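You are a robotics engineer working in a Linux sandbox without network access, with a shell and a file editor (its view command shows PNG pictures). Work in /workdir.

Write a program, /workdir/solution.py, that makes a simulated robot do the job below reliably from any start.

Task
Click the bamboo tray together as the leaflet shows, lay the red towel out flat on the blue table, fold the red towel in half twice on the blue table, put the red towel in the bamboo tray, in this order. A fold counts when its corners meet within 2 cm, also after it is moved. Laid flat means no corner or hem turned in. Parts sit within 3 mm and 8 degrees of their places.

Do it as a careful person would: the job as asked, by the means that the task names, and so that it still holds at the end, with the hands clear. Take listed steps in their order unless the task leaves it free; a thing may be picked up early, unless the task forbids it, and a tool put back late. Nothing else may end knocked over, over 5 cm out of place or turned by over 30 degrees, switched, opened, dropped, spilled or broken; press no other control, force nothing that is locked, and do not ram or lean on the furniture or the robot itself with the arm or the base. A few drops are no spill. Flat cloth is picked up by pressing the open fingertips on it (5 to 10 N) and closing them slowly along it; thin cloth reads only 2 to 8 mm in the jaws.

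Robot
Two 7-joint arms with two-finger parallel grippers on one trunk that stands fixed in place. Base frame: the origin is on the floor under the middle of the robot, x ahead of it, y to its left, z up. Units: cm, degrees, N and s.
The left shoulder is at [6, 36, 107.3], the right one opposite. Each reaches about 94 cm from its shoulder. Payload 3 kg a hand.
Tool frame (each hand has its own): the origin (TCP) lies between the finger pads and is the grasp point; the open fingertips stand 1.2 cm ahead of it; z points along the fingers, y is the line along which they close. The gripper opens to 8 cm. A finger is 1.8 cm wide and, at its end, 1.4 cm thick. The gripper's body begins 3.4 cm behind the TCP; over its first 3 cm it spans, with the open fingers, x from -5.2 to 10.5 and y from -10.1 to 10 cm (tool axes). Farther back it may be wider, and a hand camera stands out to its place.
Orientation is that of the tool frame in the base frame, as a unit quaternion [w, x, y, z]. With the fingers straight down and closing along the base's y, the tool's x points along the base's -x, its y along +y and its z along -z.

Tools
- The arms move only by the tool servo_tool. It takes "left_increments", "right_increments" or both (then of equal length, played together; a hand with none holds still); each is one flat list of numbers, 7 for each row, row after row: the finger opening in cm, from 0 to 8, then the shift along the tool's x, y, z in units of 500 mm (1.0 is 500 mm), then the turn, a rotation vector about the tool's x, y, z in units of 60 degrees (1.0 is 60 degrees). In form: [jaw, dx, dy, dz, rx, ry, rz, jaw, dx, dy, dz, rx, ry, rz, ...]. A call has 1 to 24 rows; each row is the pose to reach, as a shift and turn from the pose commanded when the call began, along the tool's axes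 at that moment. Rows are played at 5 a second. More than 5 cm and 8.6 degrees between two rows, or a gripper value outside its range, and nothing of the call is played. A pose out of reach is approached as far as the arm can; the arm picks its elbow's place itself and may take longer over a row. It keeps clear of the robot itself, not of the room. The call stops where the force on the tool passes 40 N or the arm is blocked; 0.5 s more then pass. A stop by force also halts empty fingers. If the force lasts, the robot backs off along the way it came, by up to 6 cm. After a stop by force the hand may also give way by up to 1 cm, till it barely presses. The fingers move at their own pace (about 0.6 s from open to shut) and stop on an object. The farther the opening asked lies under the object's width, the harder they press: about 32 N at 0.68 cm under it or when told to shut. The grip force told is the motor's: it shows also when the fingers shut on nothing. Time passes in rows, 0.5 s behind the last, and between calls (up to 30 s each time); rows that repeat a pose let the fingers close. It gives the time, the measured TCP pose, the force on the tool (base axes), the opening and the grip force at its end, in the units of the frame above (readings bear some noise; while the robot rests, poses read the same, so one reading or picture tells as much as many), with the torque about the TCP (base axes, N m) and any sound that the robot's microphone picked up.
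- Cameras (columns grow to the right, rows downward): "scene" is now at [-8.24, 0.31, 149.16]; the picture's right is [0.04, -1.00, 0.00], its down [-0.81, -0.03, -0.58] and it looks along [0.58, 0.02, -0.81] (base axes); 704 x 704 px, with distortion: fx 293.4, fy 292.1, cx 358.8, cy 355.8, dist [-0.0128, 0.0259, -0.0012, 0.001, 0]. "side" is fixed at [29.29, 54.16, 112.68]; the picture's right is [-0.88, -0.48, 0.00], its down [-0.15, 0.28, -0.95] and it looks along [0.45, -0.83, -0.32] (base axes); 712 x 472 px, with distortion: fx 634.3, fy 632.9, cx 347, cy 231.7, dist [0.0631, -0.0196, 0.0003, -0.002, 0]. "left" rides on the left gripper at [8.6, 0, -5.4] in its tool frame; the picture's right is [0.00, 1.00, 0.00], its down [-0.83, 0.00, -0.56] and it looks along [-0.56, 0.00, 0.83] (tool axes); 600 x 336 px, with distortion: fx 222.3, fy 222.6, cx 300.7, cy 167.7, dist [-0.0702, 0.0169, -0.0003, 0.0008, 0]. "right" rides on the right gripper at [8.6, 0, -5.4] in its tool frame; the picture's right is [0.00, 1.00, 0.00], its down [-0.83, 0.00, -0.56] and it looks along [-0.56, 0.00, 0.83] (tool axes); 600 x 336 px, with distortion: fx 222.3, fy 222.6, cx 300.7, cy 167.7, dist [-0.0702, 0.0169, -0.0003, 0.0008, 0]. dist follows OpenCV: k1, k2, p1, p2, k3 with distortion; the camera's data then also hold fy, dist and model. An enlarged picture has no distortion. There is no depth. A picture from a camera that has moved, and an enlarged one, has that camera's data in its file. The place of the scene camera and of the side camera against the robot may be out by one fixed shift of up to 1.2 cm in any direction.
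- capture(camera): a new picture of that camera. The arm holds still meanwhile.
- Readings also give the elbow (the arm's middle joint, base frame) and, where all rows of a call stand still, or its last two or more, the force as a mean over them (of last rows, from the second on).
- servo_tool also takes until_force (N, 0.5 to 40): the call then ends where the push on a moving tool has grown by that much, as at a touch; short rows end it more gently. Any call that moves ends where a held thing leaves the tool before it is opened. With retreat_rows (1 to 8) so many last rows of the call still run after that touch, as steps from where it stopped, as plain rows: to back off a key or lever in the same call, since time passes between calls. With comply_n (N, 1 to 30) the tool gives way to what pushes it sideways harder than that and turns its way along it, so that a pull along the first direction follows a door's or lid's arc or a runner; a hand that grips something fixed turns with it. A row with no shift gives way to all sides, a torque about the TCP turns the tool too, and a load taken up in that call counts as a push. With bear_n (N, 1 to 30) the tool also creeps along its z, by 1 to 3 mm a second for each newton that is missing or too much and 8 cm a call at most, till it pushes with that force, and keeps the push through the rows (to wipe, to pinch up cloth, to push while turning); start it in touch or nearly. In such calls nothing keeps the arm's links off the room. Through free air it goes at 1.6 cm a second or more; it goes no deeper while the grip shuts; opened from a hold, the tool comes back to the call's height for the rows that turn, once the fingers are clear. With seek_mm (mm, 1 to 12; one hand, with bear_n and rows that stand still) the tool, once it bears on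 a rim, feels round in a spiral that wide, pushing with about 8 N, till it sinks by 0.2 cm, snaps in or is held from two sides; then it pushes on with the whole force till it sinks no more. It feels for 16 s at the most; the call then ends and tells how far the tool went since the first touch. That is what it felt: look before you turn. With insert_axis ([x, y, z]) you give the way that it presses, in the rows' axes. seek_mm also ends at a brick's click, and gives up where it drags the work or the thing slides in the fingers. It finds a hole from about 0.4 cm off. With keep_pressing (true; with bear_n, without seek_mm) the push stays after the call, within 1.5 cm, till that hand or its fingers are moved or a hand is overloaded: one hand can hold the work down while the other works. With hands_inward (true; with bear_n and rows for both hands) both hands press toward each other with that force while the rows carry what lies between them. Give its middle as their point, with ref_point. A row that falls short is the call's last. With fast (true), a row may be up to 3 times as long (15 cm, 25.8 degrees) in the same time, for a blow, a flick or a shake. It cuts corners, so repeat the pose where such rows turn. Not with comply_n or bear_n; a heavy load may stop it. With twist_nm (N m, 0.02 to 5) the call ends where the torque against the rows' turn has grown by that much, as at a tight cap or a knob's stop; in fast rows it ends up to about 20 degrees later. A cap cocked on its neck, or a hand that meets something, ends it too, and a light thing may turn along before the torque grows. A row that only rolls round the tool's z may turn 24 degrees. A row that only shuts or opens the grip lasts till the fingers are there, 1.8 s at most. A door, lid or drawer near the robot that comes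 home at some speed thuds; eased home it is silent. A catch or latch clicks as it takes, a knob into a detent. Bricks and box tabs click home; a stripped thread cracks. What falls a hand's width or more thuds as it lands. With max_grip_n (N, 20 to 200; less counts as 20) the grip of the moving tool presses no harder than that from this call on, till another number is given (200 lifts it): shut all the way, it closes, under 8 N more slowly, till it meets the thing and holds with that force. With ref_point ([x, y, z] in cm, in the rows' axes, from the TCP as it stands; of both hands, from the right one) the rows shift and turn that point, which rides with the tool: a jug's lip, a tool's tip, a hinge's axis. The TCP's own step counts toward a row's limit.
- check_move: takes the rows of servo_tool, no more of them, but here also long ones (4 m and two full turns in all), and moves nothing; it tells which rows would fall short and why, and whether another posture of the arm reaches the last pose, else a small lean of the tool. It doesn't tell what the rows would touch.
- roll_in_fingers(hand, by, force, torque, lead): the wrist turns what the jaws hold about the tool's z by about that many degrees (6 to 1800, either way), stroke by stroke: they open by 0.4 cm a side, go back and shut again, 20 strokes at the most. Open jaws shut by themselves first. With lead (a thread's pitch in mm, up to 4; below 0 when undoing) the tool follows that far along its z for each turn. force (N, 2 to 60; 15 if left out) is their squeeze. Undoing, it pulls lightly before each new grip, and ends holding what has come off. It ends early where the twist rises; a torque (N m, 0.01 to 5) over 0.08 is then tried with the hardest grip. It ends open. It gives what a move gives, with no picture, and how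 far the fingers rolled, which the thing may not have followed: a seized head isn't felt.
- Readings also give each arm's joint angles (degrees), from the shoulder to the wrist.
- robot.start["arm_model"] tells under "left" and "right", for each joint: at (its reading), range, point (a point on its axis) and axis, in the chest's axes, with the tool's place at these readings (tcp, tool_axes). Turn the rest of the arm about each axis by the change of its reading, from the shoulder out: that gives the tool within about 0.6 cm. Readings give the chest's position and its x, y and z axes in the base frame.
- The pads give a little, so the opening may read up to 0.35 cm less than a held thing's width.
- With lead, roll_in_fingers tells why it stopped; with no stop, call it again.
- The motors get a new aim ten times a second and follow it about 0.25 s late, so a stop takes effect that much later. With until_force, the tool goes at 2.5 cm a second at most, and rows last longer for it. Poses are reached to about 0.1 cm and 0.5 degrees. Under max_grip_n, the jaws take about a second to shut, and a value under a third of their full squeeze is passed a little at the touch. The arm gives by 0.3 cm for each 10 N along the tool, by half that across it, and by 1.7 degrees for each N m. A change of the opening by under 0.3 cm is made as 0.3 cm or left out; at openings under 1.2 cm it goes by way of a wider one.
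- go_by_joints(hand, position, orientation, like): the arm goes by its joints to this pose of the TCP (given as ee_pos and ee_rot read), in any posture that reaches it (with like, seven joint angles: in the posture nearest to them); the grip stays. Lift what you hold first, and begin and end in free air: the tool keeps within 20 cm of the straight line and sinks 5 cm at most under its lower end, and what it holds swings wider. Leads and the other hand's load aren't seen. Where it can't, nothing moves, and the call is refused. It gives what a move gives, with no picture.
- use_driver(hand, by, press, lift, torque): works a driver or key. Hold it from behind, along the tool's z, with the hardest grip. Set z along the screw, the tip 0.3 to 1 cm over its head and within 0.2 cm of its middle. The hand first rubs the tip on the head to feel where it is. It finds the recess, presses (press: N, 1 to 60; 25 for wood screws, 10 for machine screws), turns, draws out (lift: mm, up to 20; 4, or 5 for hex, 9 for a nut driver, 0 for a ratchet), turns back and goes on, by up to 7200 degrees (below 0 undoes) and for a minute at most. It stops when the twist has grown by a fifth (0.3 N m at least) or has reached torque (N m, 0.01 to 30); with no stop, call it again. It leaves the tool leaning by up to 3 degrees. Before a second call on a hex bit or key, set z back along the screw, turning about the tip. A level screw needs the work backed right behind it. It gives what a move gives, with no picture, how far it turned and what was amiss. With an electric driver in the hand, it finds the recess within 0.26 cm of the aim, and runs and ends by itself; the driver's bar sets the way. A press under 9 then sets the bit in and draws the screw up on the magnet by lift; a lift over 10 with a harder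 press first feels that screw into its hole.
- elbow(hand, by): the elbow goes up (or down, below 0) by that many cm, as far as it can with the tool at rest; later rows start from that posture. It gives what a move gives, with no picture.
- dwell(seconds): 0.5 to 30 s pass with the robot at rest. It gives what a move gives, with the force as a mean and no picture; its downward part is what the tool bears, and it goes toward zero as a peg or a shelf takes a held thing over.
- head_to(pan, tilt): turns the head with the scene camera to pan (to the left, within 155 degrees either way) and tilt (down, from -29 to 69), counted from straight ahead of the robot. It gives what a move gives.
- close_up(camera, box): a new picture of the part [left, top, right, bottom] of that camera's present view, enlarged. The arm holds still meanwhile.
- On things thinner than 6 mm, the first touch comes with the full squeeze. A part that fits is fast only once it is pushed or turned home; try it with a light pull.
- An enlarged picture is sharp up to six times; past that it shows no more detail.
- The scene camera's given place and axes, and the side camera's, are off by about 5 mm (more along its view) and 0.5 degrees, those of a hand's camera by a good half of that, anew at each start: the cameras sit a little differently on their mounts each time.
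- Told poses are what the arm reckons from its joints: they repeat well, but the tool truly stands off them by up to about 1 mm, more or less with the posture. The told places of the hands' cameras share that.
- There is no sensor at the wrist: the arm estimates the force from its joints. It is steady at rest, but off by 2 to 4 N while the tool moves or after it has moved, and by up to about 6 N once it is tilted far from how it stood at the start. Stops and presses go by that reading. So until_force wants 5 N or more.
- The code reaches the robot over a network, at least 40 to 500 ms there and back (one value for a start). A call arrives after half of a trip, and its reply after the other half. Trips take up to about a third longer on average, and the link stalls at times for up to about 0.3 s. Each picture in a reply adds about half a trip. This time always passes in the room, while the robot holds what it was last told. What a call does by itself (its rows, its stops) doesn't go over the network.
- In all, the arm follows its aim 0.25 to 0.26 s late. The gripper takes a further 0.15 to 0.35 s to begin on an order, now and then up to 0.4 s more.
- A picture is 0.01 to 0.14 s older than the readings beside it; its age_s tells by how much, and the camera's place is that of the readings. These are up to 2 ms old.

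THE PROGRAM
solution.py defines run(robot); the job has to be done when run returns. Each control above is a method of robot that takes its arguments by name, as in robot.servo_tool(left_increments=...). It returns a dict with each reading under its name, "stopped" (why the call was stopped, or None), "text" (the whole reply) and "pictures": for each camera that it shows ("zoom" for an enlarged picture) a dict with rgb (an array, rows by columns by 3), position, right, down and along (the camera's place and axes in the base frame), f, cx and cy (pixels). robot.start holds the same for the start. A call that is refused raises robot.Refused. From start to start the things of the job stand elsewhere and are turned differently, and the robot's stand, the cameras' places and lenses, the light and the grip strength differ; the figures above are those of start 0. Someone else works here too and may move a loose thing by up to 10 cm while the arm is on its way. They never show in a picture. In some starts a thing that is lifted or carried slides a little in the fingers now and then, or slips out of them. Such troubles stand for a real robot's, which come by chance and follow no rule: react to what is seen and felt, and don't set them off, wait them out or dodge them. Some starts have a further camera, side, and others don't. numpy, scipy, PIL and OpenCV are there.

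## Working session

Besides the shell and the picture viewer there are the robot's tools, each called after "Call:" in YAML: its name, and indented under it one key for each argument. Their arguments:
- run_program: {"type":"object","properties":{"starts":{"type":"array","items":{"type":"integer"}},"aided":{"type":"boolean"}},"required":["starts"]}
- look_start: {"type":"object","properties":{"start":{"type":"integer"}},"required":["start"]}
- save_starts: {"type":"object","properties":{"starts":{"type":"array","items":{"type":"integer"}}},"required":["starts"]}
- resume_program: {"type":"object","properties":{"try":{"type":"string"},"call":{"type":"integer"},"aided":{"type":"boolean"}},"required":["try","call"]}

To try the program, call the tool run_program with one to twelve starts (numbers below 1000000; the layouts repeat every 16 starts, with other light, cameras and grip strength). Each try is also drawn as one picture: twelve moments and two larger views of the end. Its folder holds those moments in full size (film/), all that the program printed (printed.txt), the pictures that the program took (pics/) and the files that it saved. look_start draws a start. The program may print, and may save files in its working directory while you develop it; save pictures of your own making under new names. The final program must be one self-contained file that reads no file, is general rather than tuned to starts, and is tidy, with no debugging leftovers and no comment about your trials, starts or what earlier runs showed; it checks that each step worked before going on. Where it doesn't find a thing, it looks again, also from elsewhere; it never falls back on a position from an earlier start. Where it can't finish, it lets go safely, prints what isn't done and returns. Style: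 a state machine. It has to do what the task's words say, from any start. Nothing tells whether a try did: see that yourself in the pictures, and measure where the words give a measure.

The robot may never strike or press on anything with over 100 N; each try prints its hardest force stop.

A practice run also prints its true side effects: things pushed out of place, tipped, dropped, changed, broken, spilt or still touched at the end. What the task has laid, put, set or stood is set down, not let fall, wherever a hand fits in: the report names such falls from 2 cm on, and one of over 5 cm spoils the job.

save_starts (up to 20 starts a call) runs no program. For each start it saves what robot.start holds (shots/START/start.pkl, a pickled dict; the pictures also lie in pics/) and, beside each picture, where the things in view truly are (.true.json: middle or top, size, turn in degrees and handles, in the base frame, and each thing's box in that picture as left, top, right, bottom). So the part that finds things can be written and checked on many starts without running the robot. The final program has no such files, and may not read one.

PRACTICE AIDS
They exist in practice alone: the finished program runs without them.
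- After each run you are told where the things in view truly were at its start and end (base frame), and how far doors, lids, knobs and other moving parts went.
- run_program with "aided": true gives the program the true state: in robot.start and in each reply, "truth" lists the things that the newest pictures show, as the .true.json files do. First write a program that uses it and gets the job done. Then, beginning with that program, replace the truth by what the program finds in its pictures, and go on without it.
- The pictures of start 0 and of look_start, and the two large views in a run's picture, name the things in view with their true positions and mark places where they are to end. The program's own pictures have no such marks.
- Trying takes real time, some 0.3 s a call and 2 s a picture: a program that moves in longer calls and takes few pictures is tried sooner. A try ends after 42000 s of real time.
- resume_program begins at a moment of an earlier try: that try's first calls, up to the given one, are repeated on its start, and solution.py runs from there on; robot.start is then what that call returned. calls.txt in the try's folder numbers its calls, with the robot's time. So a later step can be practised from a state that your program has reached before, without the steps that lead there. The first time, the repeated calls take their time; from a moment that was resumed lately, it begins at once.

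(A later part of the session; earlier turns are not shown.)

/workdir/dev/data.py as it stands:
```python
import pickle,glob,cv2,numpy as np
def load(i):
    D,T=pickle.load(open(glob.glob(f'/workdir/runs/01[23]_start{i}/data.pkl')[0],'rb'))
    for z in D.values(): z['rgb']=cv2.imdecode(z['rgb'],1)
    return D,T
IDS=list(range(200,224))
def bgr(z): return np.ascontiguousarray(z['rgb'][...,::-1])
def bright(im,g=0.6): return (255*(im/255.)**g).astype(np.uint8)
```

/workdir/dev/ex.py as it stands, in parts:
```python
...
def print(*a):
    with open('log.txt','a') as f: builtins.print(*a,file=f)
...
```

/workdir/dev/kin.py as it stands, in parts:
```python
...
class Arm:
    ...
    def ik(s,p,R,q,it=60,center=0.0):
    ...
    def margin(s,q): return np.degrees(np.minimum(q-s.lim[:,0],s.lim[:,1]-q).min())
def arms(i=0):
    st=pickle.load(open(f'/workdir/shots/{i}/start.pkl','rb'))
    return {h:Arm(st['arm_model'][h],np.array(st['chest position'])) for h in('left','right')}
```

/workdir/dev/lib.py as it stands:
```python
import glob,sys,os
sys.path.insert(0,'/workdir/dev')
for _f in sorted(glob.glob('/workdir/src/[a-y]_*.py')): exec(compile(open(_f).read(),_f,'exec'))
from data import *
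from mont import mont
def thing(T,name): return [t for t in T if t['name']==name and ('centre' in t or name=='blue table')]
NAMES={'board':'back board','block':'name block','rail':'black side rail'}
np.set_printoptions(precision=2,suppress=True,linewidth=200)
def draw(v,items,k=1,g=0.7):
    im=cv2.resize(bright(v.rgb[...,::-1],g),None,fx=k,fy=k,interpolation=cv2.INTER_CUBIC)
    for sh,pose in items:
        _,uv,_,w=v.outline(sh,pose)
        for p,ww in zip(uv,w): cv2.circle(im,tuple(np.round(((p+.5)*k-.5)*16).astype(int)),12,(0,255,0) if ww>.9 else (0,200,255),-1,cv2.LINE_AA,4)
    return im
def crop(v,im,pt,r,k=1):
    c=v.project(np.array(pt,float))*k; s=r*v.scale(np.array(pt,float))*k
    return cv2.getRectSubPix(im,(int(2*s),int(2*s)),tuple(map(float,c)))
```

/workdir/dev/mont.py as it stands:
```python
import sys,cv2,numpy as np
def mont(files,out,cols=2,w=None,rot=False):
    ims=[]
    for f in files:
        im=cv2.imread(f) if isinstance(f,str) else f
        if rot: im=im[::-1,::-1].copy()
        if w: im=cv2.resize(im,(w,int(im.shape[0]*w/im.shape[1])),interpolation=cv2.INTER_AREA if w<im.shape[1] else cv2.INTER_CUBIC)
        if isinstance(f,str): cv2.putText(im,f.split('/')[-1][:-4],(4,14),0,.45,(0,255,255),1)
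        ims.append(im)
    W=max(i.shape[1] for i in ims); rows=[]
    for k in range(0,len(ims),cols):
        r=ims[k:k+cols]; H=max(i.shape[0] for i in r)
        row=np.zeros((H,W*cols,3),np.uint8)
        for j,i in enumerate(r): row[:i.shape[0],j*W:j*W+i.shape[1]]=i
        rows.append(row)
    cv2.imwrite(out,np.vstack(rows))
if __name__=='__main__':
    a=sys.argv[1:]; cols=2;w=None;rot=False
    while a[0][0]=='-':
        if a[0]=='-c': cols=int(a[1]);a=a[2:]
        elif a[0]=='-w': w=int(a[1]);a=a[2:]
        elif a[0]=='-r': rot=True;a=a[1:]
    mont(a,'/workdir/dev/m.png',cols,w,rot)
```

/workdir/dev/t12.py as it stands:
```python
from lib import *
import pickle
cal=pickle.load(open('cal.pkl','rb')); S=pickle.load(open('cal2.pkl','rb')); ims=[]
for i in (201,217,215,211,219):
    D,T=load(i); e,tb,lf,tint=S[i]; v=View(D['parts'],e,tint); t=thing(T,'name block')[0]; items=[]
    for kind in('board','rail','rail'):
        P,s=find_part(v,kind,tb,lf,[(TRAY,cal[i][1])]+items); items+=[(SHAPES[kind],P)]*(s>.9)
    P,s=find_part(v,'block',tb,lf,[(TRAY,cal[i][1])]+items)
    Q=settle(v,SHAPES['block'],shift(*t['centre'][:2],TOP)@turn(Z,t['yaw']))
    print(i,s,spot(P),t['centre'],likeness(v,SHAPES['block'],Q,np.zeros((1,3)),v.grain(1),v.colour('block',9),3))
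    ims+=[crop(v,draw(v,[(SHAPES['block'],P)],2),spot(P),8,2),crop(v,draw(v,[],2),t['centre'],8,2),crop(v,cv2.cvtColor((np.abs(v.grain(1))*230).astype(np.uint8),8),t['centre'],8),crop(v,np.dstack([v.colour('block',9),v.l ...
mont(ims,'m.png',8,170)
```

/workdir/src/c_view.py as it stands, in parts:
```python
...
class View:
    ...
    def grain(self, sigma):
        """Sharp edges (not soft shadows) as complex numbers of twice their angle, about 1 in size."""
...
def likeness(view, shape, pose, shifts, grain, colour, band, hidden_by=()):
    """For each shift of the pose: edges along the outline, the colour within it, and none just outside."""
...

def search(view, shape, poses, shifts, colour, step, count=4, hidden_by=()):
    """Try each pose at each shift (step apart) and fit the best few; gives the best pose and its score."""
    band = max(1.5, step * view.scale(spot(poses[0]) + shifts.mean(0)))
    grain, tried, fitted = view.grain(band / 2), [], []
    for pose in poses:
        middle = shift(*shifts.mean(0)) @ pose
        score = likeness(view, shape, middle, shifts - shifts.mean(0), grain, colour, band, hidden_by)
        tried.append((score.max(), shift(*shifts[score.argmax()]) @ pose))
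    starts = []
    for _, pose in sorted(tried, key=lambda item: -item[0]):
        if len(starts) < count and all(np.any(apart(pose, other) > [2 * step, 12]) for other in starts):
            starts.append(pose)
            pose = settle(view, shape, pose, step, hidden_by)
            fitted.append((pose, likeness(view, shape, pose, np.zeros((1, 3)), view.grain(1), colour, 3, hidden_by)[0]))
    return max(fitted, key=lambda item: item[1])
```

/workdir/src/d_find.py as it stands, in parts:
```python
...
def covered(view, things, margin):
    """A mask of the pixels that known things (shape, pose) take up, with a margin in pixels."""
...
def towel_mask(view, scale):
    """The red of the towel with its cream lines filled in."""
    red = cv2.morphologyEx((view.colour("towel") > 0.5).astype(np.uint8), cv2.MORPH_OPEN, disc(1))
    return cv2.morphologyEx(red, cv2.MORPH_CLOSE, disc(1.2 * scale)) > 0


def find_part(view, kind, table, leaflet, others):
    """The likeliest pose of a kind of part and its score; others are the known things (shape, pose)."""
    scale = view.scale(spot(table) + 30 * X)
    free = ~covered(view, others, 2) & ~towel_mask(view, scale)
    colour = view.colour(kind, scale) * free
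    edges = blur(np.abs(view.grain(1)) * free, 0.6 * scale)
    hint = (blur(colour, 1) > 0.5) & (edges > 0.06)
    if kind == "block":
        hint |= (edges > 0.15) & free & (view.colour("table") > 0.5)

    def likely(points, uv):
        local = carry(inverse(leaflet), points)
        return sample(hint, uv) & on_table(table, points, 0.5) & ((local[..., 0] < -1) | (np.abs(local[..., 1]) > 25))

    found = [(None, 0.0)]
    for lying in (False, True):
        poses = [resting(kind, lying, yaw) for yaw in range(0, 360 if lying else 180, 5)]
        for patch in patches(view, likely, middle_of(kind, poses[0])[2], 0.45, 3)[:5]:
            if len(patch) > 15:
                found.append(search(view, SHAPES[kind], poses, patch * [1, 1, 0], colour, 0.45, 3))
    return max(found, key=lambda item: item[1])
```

View /workdir/dev/m.png

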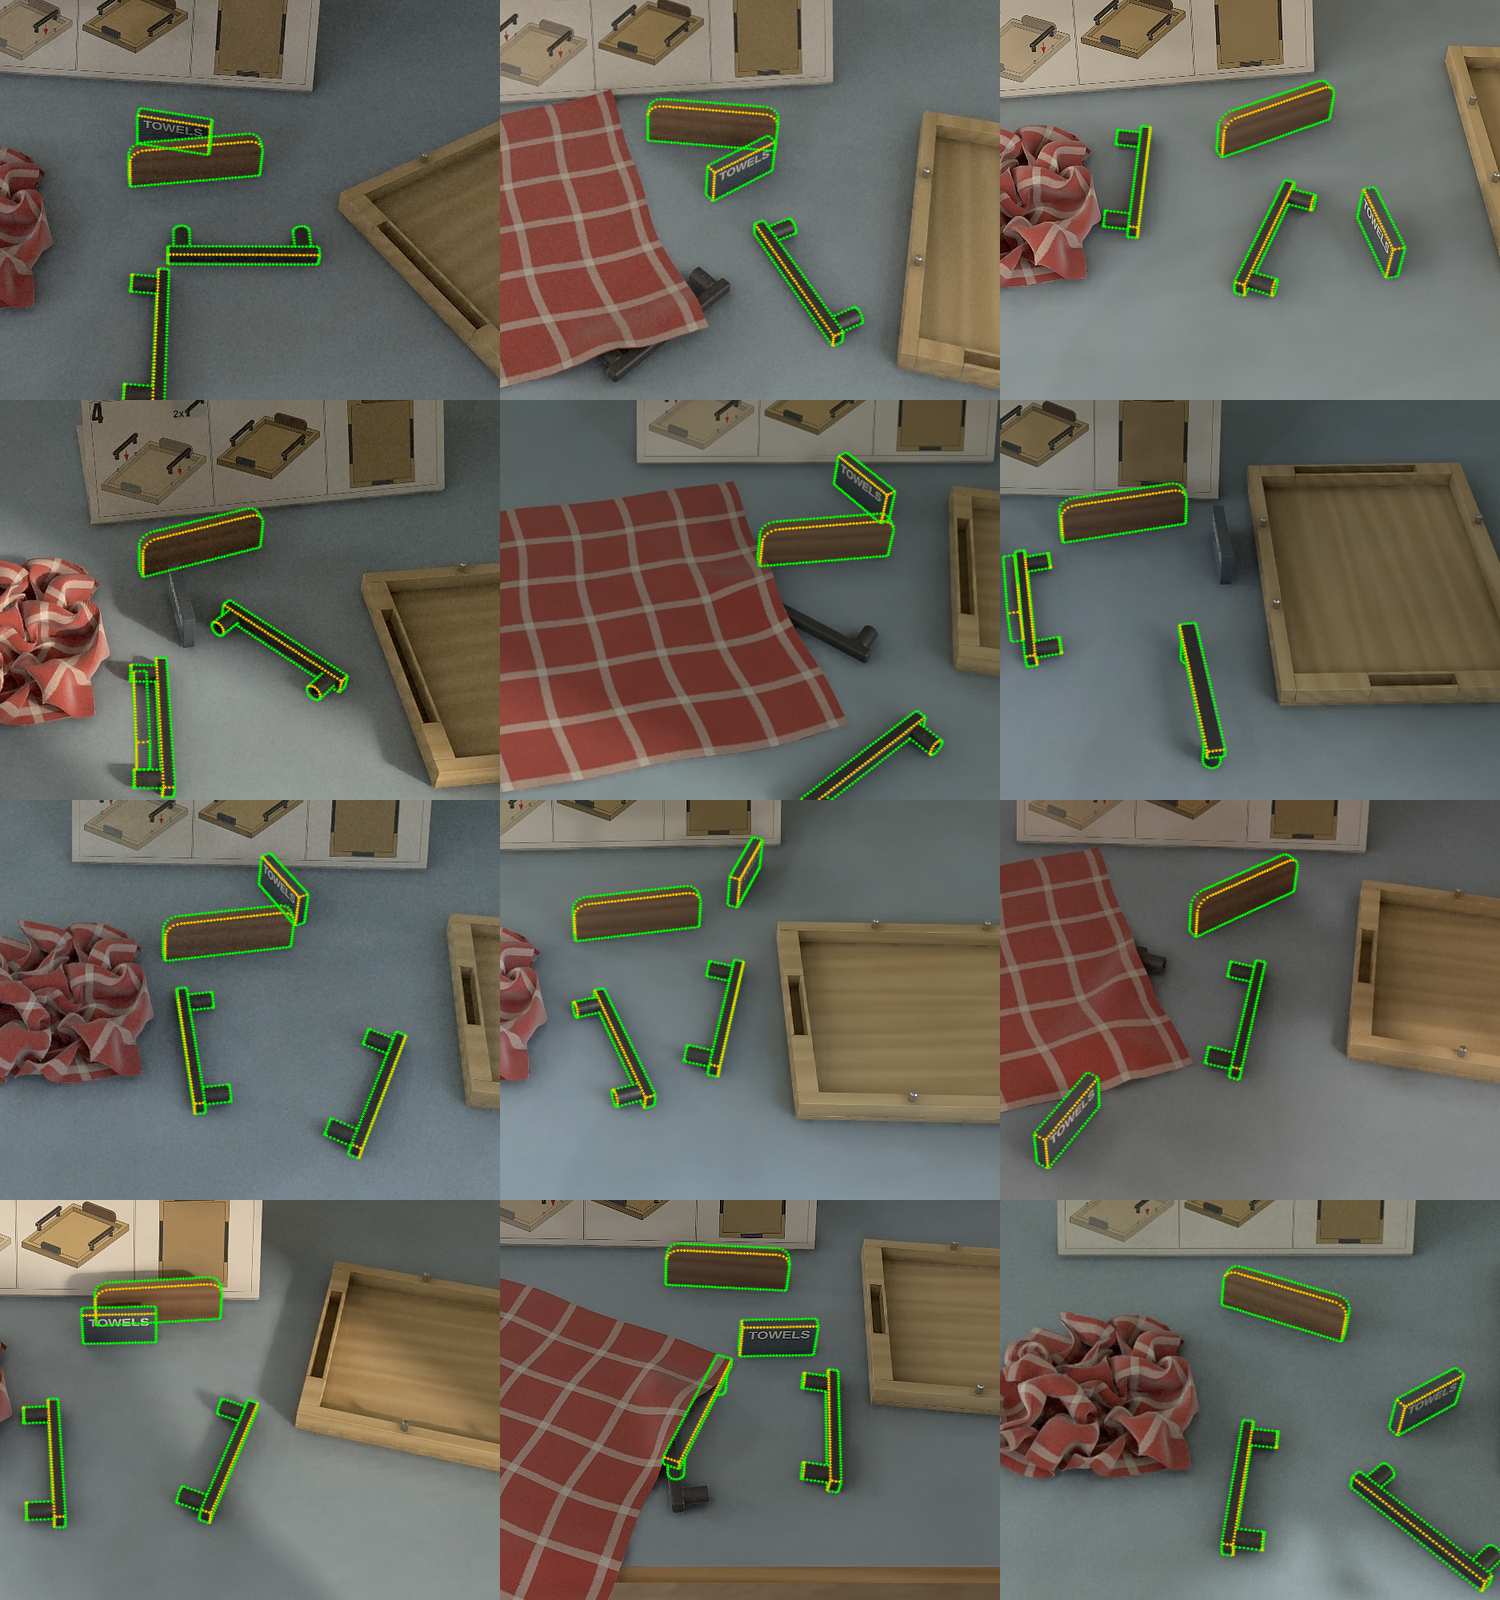

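```bash
cd /workdir/src; python3 - <<'E'
s=open('c_view.py').read()
s=s.replace("def search(view, shape, poses, shifts, colour, step, count=4, hidden_by=()):","def search(view, shape, poses, shifts, colour, step, count=4, hidden_by=(), free=1):")
s=s.replace("grain, tried, fitted = view.grain(band / 2), [], []","grain, tried, fitted = view.grain(band / 2) * free, [], []")
s=s.replace('''            fitted.append((pose, likeness(view, shape, pose, np.zeros((1, 3)), view.grain(1), colour, 3, hidden_by)[0]))
''','''            score = likeness(view, shape, pose, np.zeros((1, 3)), view.grain(1) * free, colour, 3, hidden_by)
            fitted.append((pose, score[0]))
''')
open('c_view.py','w').write(s)
s=open('d_find.py').read()
s=s.replace("    free = ~covered(view, others, 2) & ~towel_mask(view, scale)\n","    unexplained = ~covered(view, others, 3)\n    free = unexplained & ~towel_mask(view, scale)\n")
s=s.replace("patch * [1, 1, 0], colour, 0.45, 3))","patch * [1, 1, 0], colour, 0.45, 3, (), unexplained))")
open('d_find.py','w').write(s)
E
cd ../dev;  sed -i 's/\*(s>.9)/*int(s>.9)/' t12.py; python3 t12.py
```

```text
201 0.8140792283989237 [71.41 -9.08 74.  ] [71.3, -9.1, 76.1] [0.82]
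217 0.8277906142466451 [71.34 -9.1  74.  ] [71.3, -9.1, 76.1] [0.83]
215 0.7265890821658754 [46.47  1.1  74.  ] [62.8, -3.0, 76.1] [0.51]
211 0.73963851679382 [50.49 -4.74 74.  ] [50.6, -4.6, 76.2] [1.07]
219 0.8501975126903807 [ 84.51 -12.45  74.  ] [84.3, -12.3, 76.1] [0.85]
```

```bash
cd /workdir/dev; python3 -c "
from lib import *
D,T=load(214)
for k in('wide','parts','towel','tray0','hover0'):
    z=D[k]; print(k,z['position'],np.round(z['along'],5).tolist(),np.round(z['right'],5).tolist(),z['f'],z['cx'],z['cy'])
    if k[0] in 'th' and k!='towel':
        p,R=z['pose']['right']; print('   ',R.T@(z['position']-p),R.T@z['along'],p)
import pickle
s=pickle.load(open('/workdir/shots/6/start.pkl','rb')); print({k:v for k,v in s.items() if k not in('pictures','arm_model','text')}); print({k:{a:b for a,b in v.items() if a!='rgb'} for k,v in s['pictures'].items() if k in('scene','right')})
"; cat > t13.py <<'E'
from kin import *
import numpy as np
from scipy.spatial.transform import Rotation as Rot
A=arms(0); np.set_printoptions(precision=0,suppress=True,linewidth=200)
rng=np.random.default_rng(0)
for p in ([45,0,92],[50,0,92],[55,-5,92],[50,-10,92],[60,0,92]):
  for a in (45,60,75,90):
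    d=np.array([np.cos(np.radians(a)),-np.sin(np.radians(a)),0]); R0=np.array([[0,0,1],np.cross(d,[0,0,1]),d]).T
    out=[]; q0,ok=A['left'].ik(np.array(p,float),R0,A['left'].at,200,.3)
    for roll in(-90,0,90):
        q=q0
        for r in np.linspace(0,roll,7): q,ok=A['left'].ik(np.array(p,float),R0@Rot.from_euler('z',r,degrees=True).as_matrix(),q,40,.1)
        out.append((ok,round(A['left'].margin(q))))
    print(p,a,out,np.degrees(q0))
E
python3 t13.py | sed 's/np.True_/T/g; s/np.False_/F/g'
```

```text
wide [ -6.89   0.01 151.1 ] [0.7432, 0.0005, -0.6691] [0.0007, -1.0, 0.0] 368.0 331.1 299.3
parts [ -6.89   0.01 151.1 ] [0.7432, 0.0005, -0.6691] [0.0007, -1.0, 0.0] 1013.0 244.8 215.7
towel [ -6.89   0.01 151.1 ] [0.7432, 0.0005, -0.6691] [0.0007, -1.0, 0.0] 698.6 525.0 229.1
tray0 [ 63.35 -47.79 105.83] [0.1584, 0.0047, -0.9873] [0.0007, 1.0, 0.0049] 345.6 301.9 210.3
    [ 8.54  0.06 -5.51] [-0.56 -0.    0.83] [ 68.75 -47.81  97.22]
hover0 [ 72.77 -22.19  97.53] [-0.2439, 0.5081, -0.826] [-0.8999, -0.4361, -0.0026] 308.1 301.9 249.4
    [ 8.62 -0.11 -5.53] [-0.56  0.    0.83] [ 68.94 -14.45  92.02]
{'stopped': None, 't': 0.0, 'left_ee_pos': [56.68, 13.37, 106.63], 'left_ee_rot': [0.0, 0.0, 1.0, 0.0], 'left_wrist_force': [0.0, 0.0, 0.0], 'left_torque': [0.0, 0.0, 0.0], 'left_gripper_width': 7.99, 'left_finger_force': 0.0, 'left_joint angles': [18.4, 1.6, 5.7, 117.3, -0.2, 61.1, 24.2], 'left_elbow': [14.3, 32.39, 138.69], 'right_ee_pos': [57.71, -31.66, 108.48], 'right_ee_rot': [0.0, -0.001, 1.0, 0.0], 'right_wrist_force': [0.0, 0.0, 0.0], 'right_torque': [0.0, 0.0, 0.0], 'right_gripper_width': 7.99, 'right_finger_force': 0.0, 'right_joint angles': [2.4, -5.5, 2.3, 122.9, 0.2, 62.6, 4.5], 'right_elbow': [11.21, -35.41, 139.5], 'chest position': [0.01, 0.02, 107.3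], 'chest axes': [[1.0, 0.0004, 0.0], [-0.0004, 1.0, 0.0], [0.0, 0.0, 1.0]], 'head pan, tilt': [-4.6, 51.5]}
{'scene': {'position': array([ -7.9 ,  -0.69, 149.59]), 'right': array([-0.08, -1.  ,  0.  ]), 'down': array([-0.78,  0.06, -0.62]), 'along': array([ 0.62, -0.05, -0.78]), 'f': 278.0, 'cx': 358.8, 'cy': 355.8, 'fy': 276.7, 'dist': array([-0.01,  0.03, -0.  ,  0.  ,  0.  ]), 'model': 'radial', 'age_s': 0.051}, 'right': {'position': array([ 49.08, -31.71, 113.98]), 'right': array([-0.,  1.,  0.]), 'down': array([0.83, 0.  , 0.56]), 'along': array([ 0.56,  0.  , -0.83]), 'f': 222.3, 'cx': 300.7, 'cy': 167.7, 'fy': 222.6, 'dist': array([-0.07,  0.02, -0.  ,  0.  ,  0.  ]), 'model': 'radial', 'age_s': 0.034}}
[45, 0, 92] 45 [(True, 10), (True, 10), (True, 8)] [-48.  68.  70. 149. 154.  58. -55.]
[45, 0, 92] 60 [(True, 25), (True, 24), (True, 23)] [-40.  42.  66. 147. 141.  56. -21.]
[45, 0, 92] 75 [(True, 32), (True, 30), (True, 29)] [-13.  23.  39. 145. 126.  69.   5.]
[45, 0, 92] 90 [(True, 16), (True, 35), (True, 35)] [ -1.  23.  24. 139. 107.  75.  16.]
[50, 0, 92] 45 [(True, 11), (True, 10), (True, 9)] [-45.  64.  69. 142. 154.  54. -48.]
[50, 0, 92] 60 [(True, 28), (True, 28), (True, 26)] [-36.  42.  62. 140. 138.  53. -16.]
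[50, 0, 92] 75 [(True, 34), (True, 38), (True, 37)] [-17.  29.  41. 137. 120.  64.   7.]
[50, 0, 92] 90 [(True, 11), (True, 43), (True, 43)] [ -5.  28.  26. 131. 103.  72.  19.]
[55, -5, 92] 45 [(True, 8), (True, 7), (True, 6)] [-34.  65.  67. 129. 157.  51. -46.]
[55, -5, 92] 60 [(True, 27), (True, 26), (True, 24)] [-29.  52.  61. 126. 138.  45. -20.]
[55, -5, 92] 75 [(True, 33), (True, 47), (True, 48)] [-21.  44.  52. 123. 116.  49.   5.]
[55, -5, 92] 90 [(True, 8), (True, 56), (True, 56)] [ -9.  39.  36. 118.  99.  62.  22.]
[50, -10, 92] 45 [(True, 3), (True, 3), (True, 1)] [-30.  72.  69. 131. 161.  57. -57.]
[50, -10, 92] 60 [(True, 18), (True, 17), (True, 15)] [-25.  57.  64. 127. 147.  47. -31.]
[50, -10, 92] 75 [(True, 32), (True, 40), (True, 38)] [-20.  48.  58. 124. 125.  45.  -6.]
[50, -10, 92] 90 [(True, 16), (True, 52), (True, 53)] [-10.  41.  45. 121. 105.  55.  16.]
[60, 0, 92] 45 [(True, 14), (True, 14), (True, 12)] [-37.  59.  64. 125. 150.  47. -34.]
[60, 0, 92] 60 [(True, 32), (True, 36), (True, 34)] [-31.  50.  58. 123. 129.  44.  -8.]
[60, 0, 92] 75 [(True, 19), (True, 50), (True, 54)] [-21.  42.  45. 119. 108.  53.  14.]
[60, 0, 92] 90 [(True, 1), (True, 57), (True, 57)] [ -9.  40.  29. 113.  94.  67.  28.]
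```

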